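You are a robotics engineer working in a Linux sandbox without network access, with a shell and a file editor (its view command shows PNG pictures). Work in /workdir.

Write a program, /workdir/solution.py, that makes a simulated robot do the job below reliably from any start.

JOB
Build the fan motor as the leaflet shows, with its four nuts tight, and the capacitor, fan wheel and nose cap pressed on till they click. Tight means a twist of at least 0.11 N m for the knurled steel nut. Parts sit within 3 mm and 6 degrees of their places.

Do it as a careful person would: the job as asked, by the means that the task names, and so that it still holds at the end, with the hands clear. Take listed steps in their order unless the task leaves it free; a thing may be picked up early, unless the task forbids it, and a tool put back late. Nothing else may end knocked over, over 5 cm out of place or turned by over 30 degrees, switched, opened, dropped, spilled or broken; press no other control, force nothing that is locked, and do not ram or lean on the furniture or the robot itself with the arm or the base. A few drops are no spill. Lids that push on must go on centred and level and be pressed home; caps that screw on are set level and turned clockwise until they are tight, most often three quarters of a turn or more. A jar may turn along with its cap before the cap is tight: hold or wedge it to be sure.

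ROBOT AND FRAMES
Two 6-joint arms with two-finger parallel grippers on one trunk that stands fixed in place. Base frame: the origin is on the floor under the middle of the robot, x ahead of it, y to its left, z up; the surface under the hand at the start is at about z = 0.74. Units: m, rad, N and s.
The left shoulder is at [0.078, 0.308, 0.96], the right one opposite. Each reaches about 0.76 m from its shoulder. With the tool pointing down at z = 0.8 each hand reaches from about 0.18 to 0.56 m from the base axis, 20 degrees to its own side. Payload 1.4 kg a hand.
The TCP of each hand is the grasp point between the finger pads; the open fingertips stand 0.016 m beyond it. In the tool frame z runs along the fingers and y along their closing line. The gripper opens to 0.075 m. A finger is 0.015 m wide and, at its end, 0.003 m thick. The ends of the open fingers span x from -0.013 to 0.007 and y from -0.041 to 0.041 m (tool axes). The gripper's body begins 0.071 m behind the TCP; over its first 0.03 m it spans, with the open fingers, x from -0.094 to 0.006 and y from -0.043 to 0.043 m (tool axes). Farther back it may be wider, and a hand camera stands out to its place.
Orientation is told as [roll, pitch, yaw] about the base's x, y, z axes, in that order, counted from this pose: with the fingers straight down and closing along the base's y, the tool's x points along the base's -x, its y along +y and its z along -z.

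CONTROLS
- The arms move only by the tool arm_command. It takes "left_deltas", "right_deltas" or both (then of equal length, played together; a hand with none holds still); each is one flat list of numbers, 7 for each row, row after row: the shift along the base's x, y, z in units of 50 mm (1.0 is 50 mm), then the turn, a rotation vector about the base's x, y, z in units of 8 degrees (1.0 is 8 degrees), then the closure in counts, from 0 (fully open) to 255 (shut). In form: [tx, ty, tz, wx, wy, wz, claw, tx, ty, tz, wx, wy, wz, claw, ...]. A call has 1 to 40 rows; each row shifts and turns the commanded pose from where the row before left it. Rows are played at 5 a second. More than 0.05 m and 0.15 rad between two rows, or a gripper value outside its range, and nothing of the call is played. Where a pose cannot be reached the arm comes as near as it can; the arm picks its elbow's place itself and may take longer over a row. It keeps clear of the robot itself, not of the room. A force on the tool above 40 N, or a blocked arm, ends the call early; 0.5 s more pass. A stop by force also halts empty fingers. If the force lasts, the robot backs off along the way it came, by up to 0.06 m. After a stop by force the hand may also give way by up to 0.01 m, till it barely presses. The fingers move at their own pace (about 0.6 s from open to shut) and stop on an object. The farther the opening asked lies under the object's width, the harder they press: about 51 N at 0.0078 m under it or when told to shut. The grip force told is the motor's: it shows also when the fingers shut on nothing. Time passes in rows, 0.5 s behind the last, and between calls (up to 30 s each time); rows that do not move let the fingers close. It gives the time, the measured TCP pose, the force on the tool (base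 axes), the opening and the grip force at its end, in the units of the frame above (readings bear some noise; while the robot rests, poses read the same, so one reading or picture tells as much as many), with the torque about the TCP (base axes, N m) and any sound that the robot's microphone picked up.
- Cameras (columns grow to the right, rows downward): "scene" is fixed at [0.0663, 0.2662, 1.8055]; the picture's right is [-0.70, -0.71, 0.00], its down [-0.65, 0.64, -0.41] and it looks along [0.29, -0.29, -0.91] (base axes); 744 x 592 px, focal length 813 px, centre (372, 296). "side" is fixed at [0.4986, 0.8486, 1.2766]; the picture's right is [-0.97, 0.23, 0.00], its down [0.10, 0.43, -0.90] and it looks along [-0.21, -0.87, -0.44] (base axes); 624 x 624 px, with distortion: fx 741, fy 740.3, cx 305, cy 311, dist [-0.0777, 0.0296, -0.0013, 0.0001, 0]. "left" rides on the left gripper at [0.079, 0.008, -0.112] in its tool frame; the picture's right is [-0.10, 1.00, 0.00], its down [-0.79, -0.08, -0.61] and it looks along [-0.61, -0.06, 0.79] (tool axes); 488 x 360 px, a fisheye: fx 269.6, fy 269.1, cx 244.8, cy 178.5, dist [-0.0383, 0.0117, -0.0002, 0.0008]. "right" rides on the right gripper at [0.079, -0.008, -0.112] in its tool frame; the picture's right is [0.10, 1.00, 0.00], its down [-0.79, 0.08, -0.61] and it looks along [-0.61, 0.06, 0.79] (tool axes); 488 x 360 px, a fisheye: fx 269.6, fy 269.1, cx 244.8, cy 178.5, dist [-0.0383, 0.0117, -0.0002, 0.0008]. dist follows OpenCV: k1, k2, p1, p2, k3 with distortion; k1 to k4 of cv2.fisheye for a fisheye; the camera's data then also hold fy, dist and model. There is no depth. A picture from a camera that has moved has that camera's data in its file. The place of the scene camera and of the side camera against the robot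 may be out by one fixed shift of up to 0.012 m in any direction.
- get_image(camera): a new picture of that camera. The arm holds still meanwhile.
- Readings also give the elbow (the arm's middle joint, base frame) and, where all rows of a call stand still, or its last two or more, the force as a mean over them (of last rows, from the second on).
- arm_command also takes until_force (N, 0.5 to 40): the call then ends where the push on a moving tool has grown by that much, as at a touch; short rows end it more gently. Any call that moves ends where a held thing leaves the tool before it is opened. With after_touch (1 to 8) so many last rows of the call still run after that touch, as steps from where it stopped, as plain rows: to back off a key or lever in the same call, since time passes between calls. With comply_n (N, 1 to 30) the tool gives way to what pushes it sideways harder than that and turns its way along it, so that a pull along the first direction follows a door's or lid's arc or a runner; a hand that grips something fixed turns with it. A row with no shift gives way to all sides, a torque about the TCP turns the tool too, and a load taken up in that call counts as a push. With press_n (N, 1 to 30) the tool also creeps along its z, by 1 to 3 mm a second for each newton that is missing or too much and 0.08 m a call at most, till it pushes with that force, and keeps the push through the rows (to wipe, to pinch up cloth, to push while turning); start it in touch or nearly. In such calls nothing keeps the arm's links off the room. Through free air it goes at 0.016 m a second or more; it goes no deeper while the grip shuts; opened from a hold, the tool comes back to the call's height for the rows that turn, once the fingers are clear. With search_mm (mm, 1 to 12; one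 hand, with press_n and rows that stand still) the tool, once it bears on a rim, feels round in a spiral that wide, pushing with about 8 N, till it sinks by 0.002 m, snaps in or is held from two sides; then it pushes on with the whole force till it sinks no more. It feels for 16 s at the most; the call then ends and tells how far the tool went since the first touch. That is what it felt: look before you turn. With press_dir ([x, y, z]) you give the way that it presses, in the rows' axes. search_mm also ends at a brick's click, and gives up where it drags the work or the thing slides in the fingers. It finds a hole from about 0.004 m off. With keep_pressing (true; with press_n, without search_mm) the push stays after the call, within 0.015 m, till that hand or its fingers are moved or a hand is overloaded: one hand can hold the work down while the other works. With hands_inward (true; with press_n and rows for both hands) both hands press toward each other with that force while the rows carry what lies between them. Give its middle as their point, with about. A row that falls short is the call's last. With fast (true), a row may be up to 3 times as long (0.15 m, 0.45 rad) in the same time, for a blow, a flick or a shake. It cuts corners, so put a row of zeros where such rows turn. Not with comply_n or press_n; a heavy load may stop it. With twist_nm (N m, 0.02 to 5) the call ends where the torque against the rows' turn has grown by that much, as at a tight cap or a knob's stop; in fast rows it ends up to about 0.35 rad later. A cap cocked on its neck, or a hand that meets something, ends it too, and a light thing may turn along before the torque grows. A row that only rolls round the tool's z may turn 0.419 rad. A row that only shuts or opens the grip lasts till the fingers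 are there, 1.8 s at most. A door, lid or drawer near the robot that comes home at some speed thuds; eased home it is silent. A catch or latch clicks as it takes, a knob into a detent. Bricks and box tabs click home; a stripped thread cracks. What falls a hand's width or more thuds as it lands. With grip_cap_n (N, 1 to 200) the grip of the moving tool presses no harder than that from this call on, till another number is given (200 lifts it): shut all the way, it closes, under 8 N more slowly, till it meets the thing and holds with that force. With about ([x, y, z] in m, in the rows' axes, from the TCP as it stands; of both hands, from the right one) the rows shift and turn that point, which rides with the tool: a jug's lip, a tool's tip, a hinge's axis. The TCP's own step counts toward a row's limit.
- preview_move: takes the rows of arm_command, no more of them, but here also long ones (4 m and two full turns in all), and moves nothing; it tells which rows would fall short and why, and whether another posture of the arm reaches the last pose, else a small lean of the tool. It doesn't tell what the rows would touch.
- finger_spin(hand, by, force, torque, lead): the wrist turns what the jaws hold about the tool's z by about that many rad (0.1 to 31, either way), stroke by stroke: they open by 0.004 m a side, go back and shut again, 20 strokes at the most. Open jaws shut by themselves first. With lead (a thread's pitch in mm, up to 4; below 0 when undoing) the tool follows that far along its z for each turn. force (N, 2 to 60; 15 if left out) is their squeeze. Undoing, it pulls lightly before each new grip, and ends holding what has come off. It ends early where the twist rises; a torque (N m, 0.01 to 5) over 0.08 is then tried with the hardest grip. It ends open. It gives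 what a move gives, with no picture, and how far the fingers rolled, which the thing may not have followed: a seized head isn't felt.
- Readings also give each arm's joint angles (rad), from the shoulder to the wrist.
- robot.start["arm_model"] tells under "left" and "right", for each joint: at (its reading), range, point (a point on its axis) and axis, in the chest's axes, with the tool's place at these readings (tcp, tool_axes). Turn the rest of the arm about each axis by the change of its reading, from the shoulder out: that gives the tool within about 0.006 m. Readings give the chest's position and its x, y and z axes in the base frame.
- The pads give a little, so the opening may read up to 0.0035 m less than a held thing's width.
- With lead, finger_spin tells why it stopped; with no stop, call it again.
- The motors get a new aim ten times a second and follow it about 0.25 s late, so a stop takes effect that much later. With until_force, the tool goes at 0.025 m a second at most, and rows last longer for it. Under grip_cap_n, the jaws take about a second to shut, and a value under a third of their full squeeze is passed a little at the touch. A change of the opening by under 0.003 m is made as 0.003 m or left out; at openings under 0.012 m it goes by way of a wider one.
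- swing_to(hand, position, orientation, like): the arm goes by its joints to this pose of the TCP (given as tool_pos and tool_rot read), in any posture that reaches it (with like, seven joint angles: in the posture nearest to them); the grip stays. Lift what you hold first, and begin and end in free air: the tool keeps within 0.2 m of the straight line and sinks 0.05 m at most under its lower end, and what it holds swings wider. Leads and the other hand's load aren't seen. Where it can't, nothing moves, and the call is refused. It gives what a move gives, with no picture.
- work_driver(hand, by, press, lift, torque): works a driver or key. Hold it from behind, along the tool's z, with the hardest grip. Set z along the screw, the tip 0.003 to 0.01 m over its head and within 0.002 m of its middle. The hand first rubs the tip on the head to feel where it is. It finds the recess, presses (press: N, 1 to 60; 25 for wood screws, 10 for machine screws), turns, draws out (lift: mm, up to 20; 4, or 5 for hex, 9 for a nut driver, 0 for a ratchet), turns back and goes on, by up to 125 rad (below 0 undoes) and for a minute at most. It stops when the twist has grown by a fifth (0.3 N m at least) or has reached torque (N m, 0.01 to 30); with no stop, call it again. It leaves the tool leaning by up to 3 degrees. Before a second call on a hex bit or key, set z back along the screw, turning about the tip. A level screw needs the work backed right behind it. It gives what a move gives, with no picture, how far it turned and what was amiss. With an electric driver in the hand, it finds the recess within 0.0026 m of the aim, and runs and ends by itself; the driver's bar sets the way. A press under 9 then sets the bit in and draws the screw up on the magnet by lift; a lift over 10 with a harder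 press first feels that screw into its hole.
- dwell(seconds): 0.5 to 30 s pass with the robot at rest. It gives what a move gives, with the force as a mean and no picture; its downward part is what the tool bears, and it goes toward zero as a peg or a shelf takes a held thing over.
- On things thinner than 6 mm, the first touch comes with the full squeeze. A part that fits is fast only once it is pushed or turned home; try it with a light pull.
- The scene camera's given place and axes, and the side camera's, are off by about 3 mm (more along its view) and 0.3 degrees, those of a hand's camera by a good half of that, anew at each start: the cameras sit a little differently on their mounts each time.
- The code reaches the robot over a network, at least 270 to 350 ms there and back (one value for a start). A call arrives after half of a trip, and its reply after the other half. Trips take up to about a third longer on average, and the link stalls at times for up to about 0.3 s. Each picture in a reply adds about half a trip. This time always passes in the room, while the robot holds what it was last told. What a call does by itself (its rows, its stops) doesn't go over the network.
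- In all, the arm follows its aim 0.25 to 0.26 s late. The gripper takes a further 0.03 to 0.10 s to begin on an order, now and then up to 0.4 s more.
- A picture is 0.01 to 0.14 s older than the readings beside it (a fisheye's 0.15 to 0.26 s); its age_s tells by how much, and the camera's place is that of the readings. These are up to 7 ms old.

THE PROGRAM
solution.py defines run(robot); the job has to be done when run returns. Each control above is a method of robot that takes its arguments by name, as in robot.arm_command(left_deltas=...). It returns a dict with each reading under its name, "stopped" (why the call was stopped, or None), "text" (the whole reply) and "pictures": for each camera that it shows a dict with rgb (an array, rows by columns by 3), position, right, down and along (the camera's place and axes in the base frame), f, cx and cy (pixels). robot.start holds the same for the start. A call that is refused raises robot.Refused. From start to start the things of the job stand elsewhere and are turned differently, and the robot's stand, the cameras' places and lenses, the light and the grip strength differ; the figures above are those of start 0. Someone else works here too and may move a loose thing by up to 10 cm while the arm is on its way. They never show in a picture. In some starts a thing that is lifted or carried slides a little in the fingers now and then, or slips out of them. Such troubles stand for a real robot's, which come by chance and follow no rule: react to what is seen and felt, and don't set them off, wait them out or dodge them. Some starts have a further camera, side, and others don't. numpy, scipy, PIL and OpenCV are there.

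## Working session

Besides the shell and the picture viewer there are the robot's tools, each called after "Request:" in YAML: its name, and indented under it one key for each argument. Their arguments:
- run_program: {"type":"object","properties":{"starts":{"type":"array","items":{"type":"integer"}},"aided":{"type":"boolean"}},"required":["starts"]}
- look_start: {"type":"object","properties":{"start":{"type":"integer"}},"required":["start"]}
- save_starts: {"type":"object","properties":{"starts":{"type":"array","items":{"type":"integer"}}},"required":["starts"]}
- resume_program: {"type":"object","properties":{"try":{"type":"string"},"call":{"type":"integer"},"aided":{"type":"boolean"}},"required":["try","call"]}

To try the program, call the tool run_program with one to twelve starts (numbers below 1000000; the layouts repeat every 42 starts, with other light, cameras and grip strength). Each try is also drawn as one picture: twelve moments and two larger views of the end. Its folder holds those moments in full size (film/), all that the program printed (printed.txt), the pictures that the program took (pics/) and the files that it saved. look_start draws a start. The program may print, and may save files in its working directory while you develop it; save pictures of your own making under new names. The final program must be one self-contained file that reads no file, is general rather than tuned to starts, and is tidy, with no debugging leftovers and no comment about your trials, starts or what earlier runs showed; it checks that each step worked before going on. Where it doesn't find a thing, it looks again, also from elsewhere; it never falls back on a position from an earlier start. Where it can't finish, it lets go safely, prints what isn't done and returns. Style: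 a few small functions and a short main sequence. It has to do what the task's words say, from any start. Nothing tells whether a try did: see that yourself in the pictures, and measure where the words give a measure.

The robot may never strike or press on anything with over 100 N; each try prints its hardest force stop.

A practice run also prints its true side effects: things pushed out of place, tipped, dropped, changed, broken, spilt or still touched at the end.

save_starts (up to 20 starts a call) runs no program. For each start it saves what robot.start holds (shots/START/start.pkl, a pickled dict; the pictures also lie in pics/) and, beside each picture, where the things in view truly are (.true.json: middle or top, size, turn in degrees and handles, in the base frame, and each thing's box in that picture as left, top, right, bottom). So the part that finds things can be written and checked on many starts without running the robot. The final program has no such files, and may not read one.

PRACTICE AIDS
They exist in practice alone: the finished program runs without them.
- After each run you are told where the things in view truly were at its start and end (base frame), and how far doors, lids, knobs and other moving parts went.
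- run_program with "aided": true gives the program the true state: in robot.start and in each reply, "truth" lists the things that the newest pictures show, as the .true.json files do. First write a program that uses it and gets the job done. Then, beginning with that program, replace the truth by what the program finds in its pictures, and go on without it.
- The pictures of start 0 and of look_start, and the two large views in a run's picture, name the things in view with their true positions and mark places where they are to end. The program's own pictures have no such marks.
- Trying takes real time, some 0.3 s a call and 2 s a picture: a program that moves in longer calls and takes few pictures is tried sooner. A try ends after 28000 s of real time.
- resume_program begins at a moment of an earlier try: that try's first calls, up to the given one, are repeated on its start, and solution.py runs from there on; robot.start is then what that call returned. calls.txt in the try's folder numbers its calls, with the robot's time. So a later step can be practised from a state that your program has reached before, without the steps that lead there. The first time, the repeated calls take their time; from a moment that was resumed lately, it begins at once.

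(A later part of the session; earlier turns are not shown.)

Request:
run_program:
  starts: [45,48,49,57,58,60,61,67,70,73,78,83]

```text
start 45: the program ran to its end; ended at 59 s after 26 calls; force stops 0; side effects: none; picture: runs/009_start45/film.png
truly, at the start (base frame, m): bronze bush middle [0.633, 0.025, 0.759], turned 67.0 degrees; oil felt ring middle [0.529, 0.13, 0.762], turned -90.0 degrees; wound motor core middle [0.591, 0.264, 0.769], turned -112.0 degrees; motor rotor middle [0.509, 0.203, 0.813], turned -118.0 degrees; red shaft collar middle [0.556, 0.07, 0.757], turned -30.0 degrees; black stud sleeve middle [0.386, 0.374, 0.76], turned -173.0 degrees; black stud sleeve middle [0.441, 0.222, 0.76], turned -13.0 degrees; black stud sleeve middle [0.388, 0.059, 0.76], turned 111.0 degrees; black stud sleeve middle [0.418, -0.007, 0.76], turned 113.0 degrees; bearing plate middle [0.599, -0.18, 0.769], turned -90.0 degrees; knurled steel nut middle [0.357, 0.01, 0.758], turned 99.0 degrees; knurled steel nut middle [0.489, -0.231, 0.758], turned -116.0 degrees; knurled steel nut middle [0.415, -0.34, 0.758], turned 95.0 degrees; knurled steel nut middle [0.484, -0.439, 0.747], turned -90.0 degrees; black run capacitor middle [0.424, -0.17, 0.758], turned 7.0 degrees; teal fan wheel middle [0.549, -0.327, 0.77], turned -90.0 degrees
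truly, at the end (base frame, m): bronze bush middle [0.633, 0.025, 0.759], turned 67.0 degrees; oil felt ring middle [0.529, 0.13, 0.762], turned -90.0 degrees; wound motor core middle [0.591, 0.264, 0.769], turned -112.0 degrees; motor rotor middle [0.509, 0.203, 0.813], turned -118.0 degrees; red shaft collar middle [0.556, 0.07, 0.757], turned -30.0 degrees; black stud sleeve middle [0.386, 0.374, 0.76], turned -173.0 degrees; black stud sleeve middle [0.441, 0.222, 0.76], turned -13.0 degrees; black stud sleeve middle [0.388, 0.059, 0.76], turned 111.0 degrees; black stud sleeve middle [0.418, -0.007, 0.76], turned 113.0 degrees; bearing plate middle [0.599, -0.18, 0.769], turned -90.0 degrees; knurled steel nut middle [0.357, 0.01, 0.758], turned 99.0 degrees; knurled steel nut middle [0.489, -0.231, 0.758], turned -116.0 degrees; knurled steel nut middle [0.415, -0.34, 0.758], turned 95.0 degrees; knurled steel nut middle [0.484, -0.439, 0.747], turned -90.0 degrees; black run capacitor middle [0.424, -0.17, 0.758], turned 7.0 degrees; teal fan wheel middle [0.549, -0.327, 0.77], turned -90.0 degrees

start 48: the program ran to its end; ended at 61 s after 26 calls; force stops 0; side effects: none; picture: runs/009_start48/film.png
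truly, at the start (base frame, m): bronze bush middle [0.522, 0.063, 0.759], turned 116.0 degrees; oil felt ring middle [0.429, 0.13, 0.762], turned -90.0 degrees; wound motor core middle [0.484, 0.24, 0.769], turned -90.0 degrees; motor rotor middle [0.383, 0.201, 0.813], turned -90.0 degrees; red shaft collar middle [0.539, -0.025, 0.757], turned -148.0 degrees; black stud sleeve middle [0.546, 0.307, 0.76], turned -18.0 degrees; black stud sleeve middle [0.297, 0.017, 0.76], turned 37.0 degrees; black stud sleeve middle [0.311, 0.135, 0.76], turned 75.0 degrees; black stud sleeve middle [0.445, 0.169, 0.76], turned 5.0 degrees; bearing plate middle [0.499, -0.18, 0.769], turned -90.0 degrees; knurled steel nut middle [0.319, -0.161, 0.758], turned -45.0 degrees; knurled steel nut middle [0.266, -0.44, 0.747], turned 164.0 degrees; knurled steel nut middle [0.404, -0.302, 0.758], turned -178.0 degrees; knurled steel nut middle [0.325, -0.415, 0.758], turned -122.0 degrees; black run capacitor middle [0.237, -0.14, 0.756], turned -180.0 degrees; teal fan wheel middle [0.429, -0.433, 0.762], turned -87.0 degrees
truly, at the end (base frame, m): bronze bush middle [0.522, 0.063, 0.759], turned 116.0 degrees; oil felt ring middle [0.429, 0.13, 0.762], turned -90.0 degrees; wound motor core middle [0.484, 0.24, 0.769], turned -90.0 degrees; motor rotor middle [0.383, 0.201, 0.813], turned -90.0 degrees; red shaft collar middle [0.539, -0.025, 0.757], turned -148.0 degrees; black stud sleeve middle [0.546, 0.307, 0.76], turned -18.0 degrees; black stud sleeve middle [0.297, 0.017, 0.76], turned 37.0 degrees; black stud sleeve middle [0.311, 0.135, 0.76], turned 75.0 degrees; black stud sleeve middle [0.445, 0.169, 0.76], turned 5.0 degrees; bearing plate middle [0.499, -0.18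, 0.769], turned -90.0 degrees; knurled steel nut middle [0.319, -0.161, 0.758], turned -45.0 degrees; knurled steel nut middle [0.266, -0.44, 0.747], turned 164.0 degrees; knurled steel nut middle [0.404, -0.302, 0.758], turned -178.0 degrees; knurled steel nut middle [0.325, -0.415, 0.758], turned -122.0 degrees; black run capacitor middle [0.237, -0.14, 0.756], turned -180.0 degrees; teal fan wheel middle [0.429, -0.433, 0.762], turned -87.0 degrees

start 49: the program ran to its end; ended at 63 s after 26 calls; force stops 0; side effects: none; picture: runs/009_start49/film.png
truly, at the start (base frame, m): bronze bush middle [0.481, -0.122, 0.759], turned -102.0 degrees; oil felt ring middle [0.379, 0.03, 0.762], turned -90.0 degrees; wound motor core middle [0.457, 0.095, 0.769], turned -169.0 degrees; motor rotor middle [0.369, 0.142, 0.813], turned -7.0 degrees; red shaft collar middle [0.462, -0.006, 0.757], turned 69.0 degrees; black stud sleeve middle [0.35, 0.196, 0.76], turned 119.0 degrees; black stud sleeve middle [0.485, 0.169, 0.76], turned -94.0 degrees; black stud sleeve middle [0.268, 0.109, 0.76], turned 125.0 degrees; black stud sleeve middle [0.271, -0.178, 0.76], turned -18.0 degrees; bearing plate middle [0.449, -0.28, 0.769], turned -90.0 degrees; knurled steel nut middle [0.288, -0.258, 0.758], turned -66.0 degrees; knurled steel nut middle [0.167, -0.308, 0.747], turned -156.0 degrees; knurled steel nut middle [0.224, -0.401, 0.758], turned 141.0 degrees; knurled steel nut middle [0.292, -0.423, 0.758], turned -64.0 degrees; black run capacitor middle [0.198, -0.106, 0.758], turned 174.0 degrees; teal fan wheel middle [0.399, -0.427, 0.77], turned -90.0 degrees
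truly, at the end (base frame, m): bronze bush middle [0.481, -0.122, 0.759], turned -102.0 degrees; oil felt ring middle [0.379, 0.03, 0.762], turned -90.0 degrees; wound motor core middle [0.457, 0.095, 0.769], turned -169.0 degrees; motor rotor middle [0.369, 0.142, 0.813], turned -7.0 degrees; red shaft collar middle [0.462, -0.006, 0.757], turned 69.0 degrees; black stud sleeve middle [0.35, 0.196, 0.76], turned 119.0 degrees; black stud sleeve middle [0.485, 0.169, 0.76], turned -94.0 degrees; black stud sleeve middle [0.268, 0.109, 0.76], turned 125.0 degrees; black stud sleeve middle [0.271, -0.178, 0.76], turned -18.0 degrees; bearing plate middle [0.449, -0.28, 0.769], turned -90.0 degrees; knurled steel nut middle [0.288, -0.258, 0.758], turned -66.0 degrees; knurled steel nut middle [0.167, -0.308, 0.747], turned -156.0 degrees; knurled steel nut middle [0.224, -0.401, 0.758], turned 141.0 degrees; knurled steel nut middle [0.292, -0.423, 0.758], turned -64.0 degrees; black run capacitor middle [0.198, -0.106, 0.758], turned 174.0 degrees; teal fan wheel middle [0.399, -0.427, 0.77], turned -90.0 degrees

start 57: the program ran to its end; ended at 62 s after 26 calls; force stops 0; side effects: none; picture: runs/009_start57/film.png
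truly, at the start (base frame, m): bronze bush middle [0.42, -0.008, 0.759], turned -45.0 degrees; oil felt ring middle [0.479, 0.03, 0.762], turned -90.0 degrees; wound motor core middle [0.509, 0.155, 0.769], turned 101.0 degrees; motor rotor middle [0.375, -0.068, 0.813], turned 91.0 degrees; red shaft collar middle [0.594, -0.003, 0.757], turned 38.0 degrees; black stud sleeve middle [0.425, 0.207, 0.76], turned 65.0 degrees; black stud sleeve middle [0.322, 0.082, 0.76], turned 169.0 degrees; black stud sleeve middle [0.41, -0.19, 0.76], turned 51.0 degrees; black stud sleeve middle [0.375, 0.125, 0.76], turned 67.0 degrees; bearing plate middle [0.549, -0.28, 0.769], turned -90.0 degrees; knurled steel nut middle [0.339, -0.25, 0.758], turned -90.0 degrees; knurled steel nut middle [0.279, -0.5, 0.747], turned -86.0 degrees; knurled steel nut middle [0.332, -0.546, 0.747], turned 63.0 degrees; knurled steel nut middle [0.393, -0.35, 0.758], turned 17.0 degrees; black run capacitor middle [0.449, -0.265, 0.769], turned -90.0 degrees; teal fan wheel middle [0.499, -0.428, 0.77], turned -90.0 degrees
truly, at the end (base frame, m): bronze bush middle [0.42, -0.008, 0.759], turned -45.0 degrees; oil felt ring middle [0.479, 0.03, 0.762], turned -90.0 degrees; wound motor core middle [0.509, 0.155, 0.769], turned 101.0 degrees; motor rotor middle [0.375, -0.068, 0.813], turned 91.0 degrees; red shaft collar middle [0.594, -0.003, 0.757], turned 38.0 degrees; black stud sleeve middle [0.425, 0.207, 0.76], turned 65.0 degrees; black stud sleeve middle [0.322, 0.082, 0.76], turned 169.0 degrees; black stud sleeve middle [0.41, -0.19, 0.76], turned 51.0 degrees; black stud sleeve middle [0.375, 0.125, 0.76], turned 67.0 degrees; bearing plate middle [0.549, -0.28, 0.769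], turned -90.0 degrees; knurled steel nut middle [0.339, -0.25, 0.758], turned -90.0 degrees; knurled steel nut middle [0.279, -0.5, 0.747], turned -86.0 degrees; knurled steel nut middle [0.332, -0.546, 0.747], turned 63.0 degrees; knurled steel nut middle [0.393, -0.35, 0.758], turned 17.0 degrees; black run capacitor middle [0.449, -0.265, 0.769], turned -90.0 degrees; teal fan wheel middle [0.499, -0.428, 0.77], turned -90.0 degrees

start 58: the program ran to its end; ended at 63 s after 26 calls; force stops 0; side effects: none; picture: runs/009_start58/film.png
truly, at the start (base frame, m): bronze bush middle [0.303, -0.045, 0.759], turned -147.0 degrees; oil felt ring middle [0.379, 0.08, 0.762], turned -90.0 degrees; wound motor core middle [0.466, 0.151, 0.769], turned -71.0 degrees; motor rotor middle [0.256, -0.047, 0.813], turned 79.0 degrees; red shaft collar middle [0.355, 0.039, 0.757], turned 10.0 degrees; black stud sleeve middle [0.449, 0.266, 0.76], turned 45.0 degrees; black stud sleeve middle [0.366, 0.181, 0.76], turned 3.0 degrees; black stud sleeve middle [0.277, 0.088, 0.76], turned 162.0 degrees; black stud sleeve middle [0.334, -0.195, 0.76], turned 176.0 degrees; bearing plate middle [0.449, -0.23, 0.769], turned -90.0 degrees; knurled steel nut middle [0.296, -0.216, 0.758], turned -22.0 degrees; knurled steel nut middle [0.184, -0.423, 0.747], turned -133.0 degrees; knurled steel nut middle [0.29, -0.348, 0.758], turned -154.0 degrees; knurled steel nut middle [0.245, -0.416, 0.758], turned 3.0 degrees; black run capacitor middle [0.183, 0.068, 0.754], turned 180.0 degrees; teal fan wheel middle [0.399, -0.378, 0.77], turned -90.0 degrees
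truly, at the end (base frame, m): bronze bush middle [0.303, -0.045, 0.759], turned -147.0 degrees; oil felt ring middle [0.379, 0.08, 0.762], turned -90.0 degrees; wound motor core middle [0.466, 0.151, 0.769], turned -71.0 degrees; motor rotor middle [0.256, -0.047, 0.813], turned 79.0 degrees; red shaft collar middle [0.355, 0.039, 0.757], turned 10.0 degrees; black stud sleeve middle [0.449, 0.266, 0.76], turned 45.0 degrees; black stud sleeve middle [0.366, 0.181, 0.76], turned 3.0 degrees; black stud sleeve middle [0.277, 0.088, 0.76], turned 162.0 degrees; black stud sleeve middle [0.334, -0.195, 0.76], turned 176.0 degrees; bearing plate middle [0.449, -0.23, 0.769], turned -90.0 degrees; knurled steel nut middle [0.296, -0.216, 0.758], turned -22.0 degrees; knurled steel nut middle [0.184, -0.423, 0.747], turned -133.0 degrees; knurled steel nut middle [0.29, -0.348, 0.758], turned -154.0 degrees; knurled steel nut middle [0.245, -0.416, 0.758], turned 3.0 degrees; black run capacitor middle [0.183, 0.068, 0.754], turned 180.0 degrees; teal fan wheel middle [0.399, -0.378, 0.77], turned -90.0 degrees

start 60: the program ran to its end; ended at 63 s after 26 calls; force stops 0; side effects: none; picture: runs/009_start60/film.png
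truly, at the start (base frame, m): bronze bush middle [0.488, 0.034, 0.759], turned 70.0 degrees; oil felt ring middle [0.379, 0.08, 0.762], turned -90.0 degrees; wound motor core middle [0.464, 0.166, 0.769], turned -12.0 degrees; motor rotor middle [0.416, 0.143, 0.768], turned -118.0 degrees; red shaft collar middle [0.476, -0.047, 0.757], turned 58.0 degrees; black stud sleeve middle [0.413, 0.261, 0.76], turned -178.0 degrees; black stud sleeve middle [0.385, 0.193, 0.76], turned 21.0 degrees; black stud sleeve middle [0.353, 0.139, 0.76], turned 177.0 degrees; black stud sleeve middle [0.254, 0.051, 0.76], turned 127.0 degrees; bearing plate middle [0.449, -0.23, 0.769], turned -90.0 degrees; knurled steel nut middle [0.305, -0.225, 0.758], turned -107.0 degrees; knurled steel nut middle [0.217, -0.465, 0.758], turned -129.0 degrees; knurled steel nut middle [0.435, -0.316, 0.758], turned -114.0 degrees; knurled steel nut middle [0.256, -0.484, 0.747], turned 177.0 degrees; black run capacitor middle [0.188, -0.065, 0.756], turned -180.0 degrees; teal fan wheel middle [0.405, -0.449, 0.764], turned 30.0 degrees
truly, at the end (base frame, m): bronze bush middle [0.488, 0.034, 0.759], turned 70.0 degrees; oil felt ring middle [0.379, 0.08, 0.762], turned -90.0 degrees; wound motor core middle [0.464, 0.166, 0.769], turned -12.0 degrees; motor rotor middle [0.416, 0.143, 0.768], turned -118.0 degrees; red shaft collar middle [0.476, -0.047, 0.757], turned 58.0 degrees; black stud sleeve middle [0.413, 0.261, 0.76], turned -178.0 degrees; black stud sleeve middle [0.385, 0.193, 0.76], turned 21.0 degrees; black stud sleeve middle [0.353, 0.139, 0.76], turned 177.0 degrees; black stud sleeve middle [0.254, 0.051, 0.76], turned 127.0 degrees; bearing plate middle [0.449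, -0.23, 0.769], turned -90.0 degrees; knurled steel nut middle [0.305, -0.225, 0.758], turned -107.0 degrees; knurled steel nut middle [0.217, -0.465, 0.758], turned -129.0 degrees; knurled steel nut middle [0.435, -0.316, 0.758], turned -114.0 degrees; knurled steel nut middle [0.256, -0.484, 0.747], turned 177.0 degrees; black run capacitor middle [0.188, -0.065, 0.756], turned -180.0 degrees; teal fan wheel middle [0.405, -0.449, 0.764], turned 30.0 degrees

start 61: the program ran to its end; ended at 59 s after 26 calls; force stops 0; side effects: none; picture: runs/009_start61/film.png
truly, at the start (base frame, m): bronze bush middle [0.478, 0.111, 0.759], turned -70.0 degrees; oil felt ring middle [0.529, 0.13, 0.762], turned -90.0 degrees; wound motor core middle [0.584, 0.24, 0.769], turned -90.0 degrees; motor rotor middle [0.455, 0.212, 0.813], turned 118.0 degrees; red shaft collar middle [0.624, 0.038, 0.757], turned -30.0 degrees; black stud sleeve middle [0.429, 0.291, 0.76], turned 99.0 degrees; black stud sleeve middle [0.596, 0.166, 0.76], turned -105.0 degrees; black stud sleeve middle [0.413, 0.261, 0.76], turned 69.0 degrees; black stud sleeve middle [0.374, 0.05, 0.76], turned 168.0 degrees; bearing plate middle [0.599, -0.18, 0.769], turned -90.0 degrees; knurled steel nut middle [0.383, -0.159, 0.758], turned 0.0 degrees; knurled steel nut middle [0.334, -0.267, 0.747], turned -90.0 degrees; knurled steel nut middle [0.524, -0.285, 0.758], turned 107.0 degrees; knurled steel nut middle [0.405, -0.405, 0.758], turned -40.0 degrees; black run capacitor middle [0.425, -0.165, 0.758], turned 47.0 degrees; teal fan wheel middle [0.527, -0.419, 0.764], turned 71.0 degrees
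truly, at the end (base frame, m): bronze bush middle [0.478, 0.111, 0.759], turned -70.0 degrees; oil felt ring middle [0.529, 0.13, 0.762], turned -90.0 degrees; wound motor core middle [0.584, 0.24, 0.769], turned -90.0 degrees; motor rotor middle [0.455, 0.212, 0.813], turned 118.0 degrees; red shaft collar middle [0.624, 0.038, 0.757], turned -30.0 degrees; black stud sleeve middle [0.429, 0.291, 0.76], turned 99.0 degrees; black stud sleeve middle [0.596, 0.166, 0.76], turned -105.0 degrees; black stud sleeve middle [0.413, 0.261, 0.76], turned 69.0 degrees; black stud sleeve middle [0.374, 0.05, 0.76], turned 168.0 degrees; bearing plate middle [0.599, -0.18, 0.769], turned -90.0 degrees; knurled steel nut middle [0.383, -0.159, 0.758], turned 0.0 degrees; knurled steel nut middle [0.334, -0.267, 0.747], turned -90.0 degrees; knurled steel nut middle [0.524, -0.285, 0.758], turned 107.0 degrees; knurled steel nut middle [0.405, -0.405, 0.758], turned -40.0 degrees; black run capacitor middle [0.425, -0.165, 0.758], turned 47.0 degrees; teal fan wheel middle [0.527, -0.419, 0.764], turned 71.0 degrees

start 67: the program ran to its end; ended at 61 s after 26 calls; force stops 0; side effects: none; picture: runs/009_start67/film.png
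truly, at the start (base frame, m): bronze bush middle [0.441, -0.049, 0.759], turned 137.0 degrees; oil felt ring middle [0.529, 0.08, 0.762], turned -90.0 degrees; wound motor core middle [0.594, 0.22, 0.769], turned -139.0 degrees; motor rotor middle [0.393, 0.116, 0.813], turned 156.0 degrees; red shaft collar middle [0.593, 0.078, 0.757], turned -121.0 degrees; black stud sleeve middle [0.393, 0.267, 0.76], turned -18.0 degrees; black stud sleeve middle [0.371, -0.126, 0.76], turned 34.0 degrees; black stud sleeve middle [0.428, -0.099, 0.76], turned -63.0 degrees; black stud sleeve middle [0.454, 0.132, 0.76], turned 71.0 degrees; bearing plate middle [0.599, -0.23, 0.769], turned -90.0 degrees; knurled steel nut middle [0.432, -0.217, 0.758], turned -122.0 degrees; knurled steel nut middle [0.334, -0.417, 0.747], turned 140.0 degrees; knurled steel nut middle [0.391, -0.455, 0.758], turned 157.0 degrees; knurled steel nut middle [0.468, -0.484, 0.747], turned 2.0 degrees; black run capacitor middle [0.499, -0.215, 0.769], turned -90.0 degrees; teal fan wheel middle [0.549, -0.378, 0.77], turned -90.0 degrees
truly, at the end (base frame, m): bronze bush middle [0.441, -0.049, 0.759], turned 137.0 degrees; oil felt ring middle [0.529, 0.08, 0.762], turned -90.0 degrees; wound motor core middle [0.594, 0.22, 0.769], turned -139.0 degrees; motor rotor middle [0.393, 0.116, 0.813], turned 156.0 degrees; red shaft collar middle [0.593, 0.078, 0.757], turned -121.0 degrees; black stud sleeve middle [0.393, 0.267, 0.76], turned -18.0 degrees; black stud sleeve middle [0.371, -0.126, 0.76], turned 34.0 degrees; black stud sleeve middle [0.428, -0.099, 0.76], turned -63.0 degrees; black stud sleeve middle [0.454, 0.132, 0.76], turned 71.0 degrees; bearing plate middle [0.599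, -0.23, 0.769], turned -90.0 degrees; knurled steel nut middle [0.432, -0.217, 0.758], turned -122.0 degrees; knurled steel nut middle [0.334, -0.417, 0.747], turned 140.0 degrees; knurled steel nut middle [0.391, -0.455, 0.758], turned 157.0 degrees; knurled steel nut middle [0.468, -0.484, 0.747], turned 2.0 degrees; black run capacitor middle [0.499, -0.215, 0.769], turned -90.0 degrees; teal fan wheel middle [0.549, -0.378, 0.77], turned -90.0 degrees

start 70: the program ran to its end; ended at 60 s after 26 calls; force stops 0; side effects: none; picture: runs/009_start70/film.png
truly, at the start (base frame, m): bronze bush middle [0.466, -0.044, 0.759], turned 109.0 degrees; oil felt ring middle [0.529, 0.03, 0.762], turned -90.0 degrees; wound motor core middle [0.614, 0.124, 0.769], turned -70.0 degrees; motor rotor middle [0.515, 0.134, 0.813], turned -174.0 degrees; red shaft collar middle [0.471, -0.084, 0.757], turned -54.0 degrees; black stud sleeve middle [0.476, 0.235, 0.76], turned -134.0 degrees; black stud sleeve middle [0.426, 0.138, 0.76], turned -62.0 degrees; black stud sleeve middle [0.394, -0.12, 0.76], turned 104.0 degrees; black stud sleeve middle [0.447, 0.066, 0.76], turned 74.0 degrees; bearing plate middle [0.599, -0.28, 0.769], turned -90.0 degrees; knurled steel nut middle [0.369, -0.268, 0.758], turned 5.0 degrees; knurled steel nut middle [0.477, -0.325, 0.758], turned -145.0 degrees; knurled steel nut middle [0.414, -0.361, 0.758], turned 163.0 degrees; knurled steel nut middle [0.462, -0.538, 0.747], turned -160.0 degrees; black run capacitor middle [0.328, -0.182, 0.751], turned -180.0 degrees; teal fan wheel middle [0.581, -0.425, 0.768], turned -180.0 degrees
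truly, at the end (base frame, m): bronze bush middle [0.466, -0.044, 0.759], turned 109.0 degrees; oil felt ring middle [0.529, 0.03, 0.762], turned -90.0 degrees; wound motor core middle [0.614, 0.124, 0.769], turned -70.0 degrees; motor rotor middle [0.515, 0.134, 0.813], turned -174.0 degrees; red shaft collar middle [0.471, -0.084, 0.757], turned -54.0 degrees; black stud sleeve middle [0.476, 0.235, 0.76], turned -134.0 degrees; black stud sleeve middle [0.426, 0.138, 0.76], turned -62.0 degrees; black stud sleeve middle [0.394, -0.12, 0.76], turned 104.0 degrees; black stud sleeve middle [0.447, 0.066, 0.76], turned 74.0 degrees; bearing plate middle [0.599, -0.28, 0.769], turned -90.0 degrees; knurled steel nut middle [0.369, -0.268, 0.758], turned 5.0 degrees; knurled steel nut middle [0.477, -0.325, 0.758], turned -145.0 degrees; knurled steel nut middle [0.414, -0.361, 0.758], turned 163.0 degrees; knurled steel nut middle [0.462, -0.538, 0.747], turned -160.0 degrees; black run capacitor middle [0.328, -0.182, 0.751], turned -180.0 degrees; teal fan wheel middle [0.581, -0.425, 0.768], turned -180.0 degrees

start 73: the program ran to its end; ended at 60 s after 26 calls; force stops 0; side effects: none; picture: runs/009_start73/film.png
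truly, at the start (base frame, m): bronze bush middle [0.634, -0.076, 0.759], turned -28.0 degrees; oil felt ring middle [0.529, 0.03, 0.762], turned -90.0 degrees; wound motor core middle [0.601, 0.105, 0.769], turned 104.0 degrees; motor rotor middle [0.509, 0.086, 0.813], turned -31.0 degrees; red shaft collar middle [0.564, -0.026, 0.757], turned 138.0 degrees; black stud sleeve middle [0.386, 0.253, 0.76], turned -53.0 degrees; black stud sleeve middle [0.426, 0.01, 0.76], turned -3.0 degrees; black stud sleeve middle [0.424, 0.122, 0.76], turned -110.0 degrees; black stud sleeve middle [0.601, -0.181, 0.76], turned -85.0 degrees; bearing plate middle [0.599, -0.28, 0.769], turned -90.0 degrees; knurled steel nut middle [0.335, -0.074, 0.747], turned -91.0 degrees; knurled steel nut middle [0.326, -0.413, 0.747], turned -88.0 degrees; knurled steel nut middle [0.423, -0.421, 0.758], turned -167.0 degrees; knurled steel nut middle [0.497, -0.361, 0.758], turned 152.0 degrees; black run capacitor middle [0.359, -0.23, 0.758], turned 143.0 degrees; teal fan wheel middle [0.54, -0.47, 0.766], turned 82.0 degrees
truly, at the end (base frame, m): bronze bush middle [0.634, -0.076, 0.759], turned -28.0 degrees; oil felt ring middle [0.529, 0.03, 0.762], turned -90.0 degrees; wound motor core middle [0.601, 0.105, 0.769], turned 104.0 degrees; motor rotor middle [0.509, 0.086, 0.813], turned -31.0 degrees; red shaft collar middle [0.564, -0.026, 0.757], turned 138.0 degrees; black stud sleeve middle [0.386, 0.253, 0.76], turned -53.0 degrees; black stud sleeve middle [0.426, 0.01, 0.76], turned -3.0 degrees; black stud sleeve middle [0.424, 0.122, 0.76], turned -110.0 degrees; black stud sleeve middle [0.601, -0.181, 0.76], turned -85.0 degrees; bearing plate middle [0.599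, -0.28, 0.769], turned -90.0 degrees; knurled steel nut middle [0.335, -0.074, 0.747], turned -91.0 degrees; knurled steel nut middle [0.326, -0.413, 0.747], turned -88.0 degrees; knurled steel nut middle [0.423, -0.421, 0.758], turned -167.0 degrees; knurled steel nut middle [0.497, -0.361, 0.758], turned 152.0 degrees; black run capacitor middle [0.359, -0.23, 0.758], turned 143.0 degrees; teal fan wheel middle [0.54, -0.47, 0.766], turned 82.0 degrees

start 78: the program ran to its end; ended at 58 s after 26 calls; force stops 0; side effects: none; picture: runs/009_start78/film.png
truly, at the start (base frame, m): bronze bush middle [0.46, -0.118, 0.759], turned 77.0 degrees; oil felt ring middle [0.529, 0.03, 0.762], turned -90.0 degrees; wound motor core middle [0.584, 0.14, 0.769], turned -90.0 degrees; motor rotor middle [0.4, 0.149, 0.813], turned 90.0 degrees; red shaft collar middle [0.455, -0.07, 0.757], turned -39.0 degrees; black stud sleeve middle [0.634, 0.2, 0.76], turned 138.0 degrees; black stud sleeve middle [0.398, -0.046, 0.76], turned -60.0 degrees; black stud sleeve middle [0.605, 0.072, 0.76], turned -44.0 degrees; black stud sleeve middle [0.395, -0.129, 0.76], turned -148.0 degrees; bearing plate middle [0.599, -0.28, 0.769], turned -90.0 degrees; knurled steel nut middle [0.318, -0.042, 0.747], turned 161.0 degrees; knurled steel nut middle [0.346, -0.547, 0.747], turned 27.0 degrees; knurled steel nut middle [0.441, -0.547, 0.747], turned -59.0 degrees; knurled steel nut middle [0.441, -0.415, 0.758], turned -82.0 degrees; black run capacitor middle [0.335, -0.166, 0.755], turned -179.0 degrees; teal fan wheel middle [0.581, -0.511, 0.764], turned 5.0 degrees
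truly, at the end (base frame, m): bronze bush middle [0.46, -0.118, 0.759], turned 77.0 degrees; oil felt ring middle [0.529, 0.03, 0.762], turned -90.0 degrees; wound motor core middle [0.584, 0.14, 0.769], turned -90.0 degrees; motor rotor middle [0.4, 0.149, 0.813], turned 90.0 degrees; red shaft collar middle [0.455, -0.07, 0.757], turned -39.0 degrees; black stud sleeve middle [0.634, 0.2, 0.76], turned 138.0 degrees; black stud sleeve middle [0.398, -0.046, 0.76], turned -60.0 degrees; black stud sleeve middle [0.605, 0.072, 0.76], turned -44.0 degrees; black stud sleeve middle [0.395, -0.129, 0.76], turned -148.0 degrees; bearing plate middle [0.599, -0.28, 0.769], turned -90.0 degrees; knurled steel nut middle [0.318, -0.042, 0.747], turned 161.0 degrees; knurled steel nut middle [0.346, -0.547, 0.747], turned 27.0 degrees; knurled steel nut middle [0.441, -0.547, 0.747], turned -59.0 degrees; knurled steel nut middle [0.441, -0.415, 0.758], turned -82.0 degrees; black run capacitor middle [0.335, -0.166, 0.755], turned -179.0 degrees; teal fan wheel middle [0.581, -0.511, 0.764], turned 5.0 degrees

start 83: the program ran to its end; ended at 63 s after 26 calls; force stops 0; side effects: none; picture: runs/009_start83/film.png
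truly, at the start (base frame, m): bronze bush middle [0.477, 0.03, 0.759], turned 56.0 degrees; oil felt ring middle [0.379, 0.13, 0.762], turned -90.0 degrees; wound motor core middle [0.434, 0.24, 0.769], turned -90.0 degrees; motor rotor middle [0.234, -0.025, 0.813], turned -90.0 degrees; red shaft collar middle [0.339, 0.101, 0.757], turned 136.0 degrees; black stud sleeve middle [0.33, 0.371, 0.76], turned 118.0 degrees; black stud sleeve middle [0.336, 0.221, 0.76], turned -158.0 degrees; black stud sleeve middle [0.246, 0.206, 0.76], turned 21.0 degrees; black stud sleeve middle [0.273, 0.123, 0.76], turned -30.0 degrees; bearing plate middle [0.449, -0.18, 0.769], turned -90.0 degrees; knurled steel nut middle [0.195, -0.107, 0.758], turned -134.0 degrees; knurled steel nut middle [0.381, -0.218, 0.758], turned 133.0 degrees; knurled steel nut middle [0.263, -0.248, 0.758], turned -57.0 degrees; knurled steel nut middle [0.259, -0.416, 0.758], turned -67.0 degrees; black run capacitor middle [0.349, -0.165, 0.769], turned -90.0 degrees; teal fan wheel middle [0.399, -0.328, 0.77], turned -90.0 degrees
truly, at the end (base frame, m): bronze bush middle [0.477, 0.03, 0.759], turned 56.0 degrees; oil felt ring middle [0.379, 0.13, 0.762], turned -90.0 degrees; wound motor core middle [0.434, 0.24, 0.769], turned -90.0 degrees; motor rotor middle [0.234, -0.025, 0.813], turned -90.0 degrees; red shaft collar middle [0.339, 0.101, 0.757], turned 136.0 degrees; black stud sleeve middle [0.33, 0.371, 0.76], turned 118.0 degrees; black stud sleeve middle [0.336, 0.221, 0.76], turned -158.0 degrees; black stud sleeve middle [0.246, 0.206, 0.76], turned 21.0 degrees; black stud sleeve middle [0.273, 0.123, 0.76], turned -30.0 degrees; bearing plate middle [0.449, -0.18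, 0.769], turned -90.0 degrees; knurled steel nut middle [0.195, -0.107, 0.758], turned -134.0 degrees; knurled steel nut middle [0.381, -0.218, 0.758], turned 133.0 degrees; knurled steel nut middle [0.263, -0.248, 0.758], turned -57.0 degrees; knurled steel nut middle [0.259, -0.416, 0.758], turned -67.0 degrees; black run capacitor middle [0.349, -0.165, 0.769], turned -90.0 degrees; teal fan wheel middle [0.399, -0.328, 0.77], turned -90.0 degrees
```

```bash
cd /workdir; ls runs
```

```text
004_start0
005_start0
006_start0
007_start0
008_start30
009_start45
009_start48
009_start49
009_start57
009_start58
009_start60
009_start61
009_start67
009_start70
009_start73
009_start78
009_start83
```

```bash
cd /workdir && ls . src v | head -150
```

```text
.:
ba.py
ba0.pkl
ba0.py
ba1.pkl
ba_after.pkl
ba_before.pkl
ba_parts.pkl
build.py
cal0.py
calib.pkl
dev.py
devdraw.py
edge0.py
exp1.py
exp2.py
geo0.py
lib0.py
models.py
mont.py
old
pics
poses6.pkl
runs
shots
solution.py
src
start0
t1.py
t10.py
t11.py
t2.py
t3.py
t4.py
t5.py
t6.py
t7.py
t8.py
t9.py
truth.py
v
x_survey.py

src:
a_head.py
b_shape.py
c_vision.py
d_parts.py
e_chain.py
f_arm.py
g_cell.py

v:
a.png
b.png
m_left.png
m_right.png
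```

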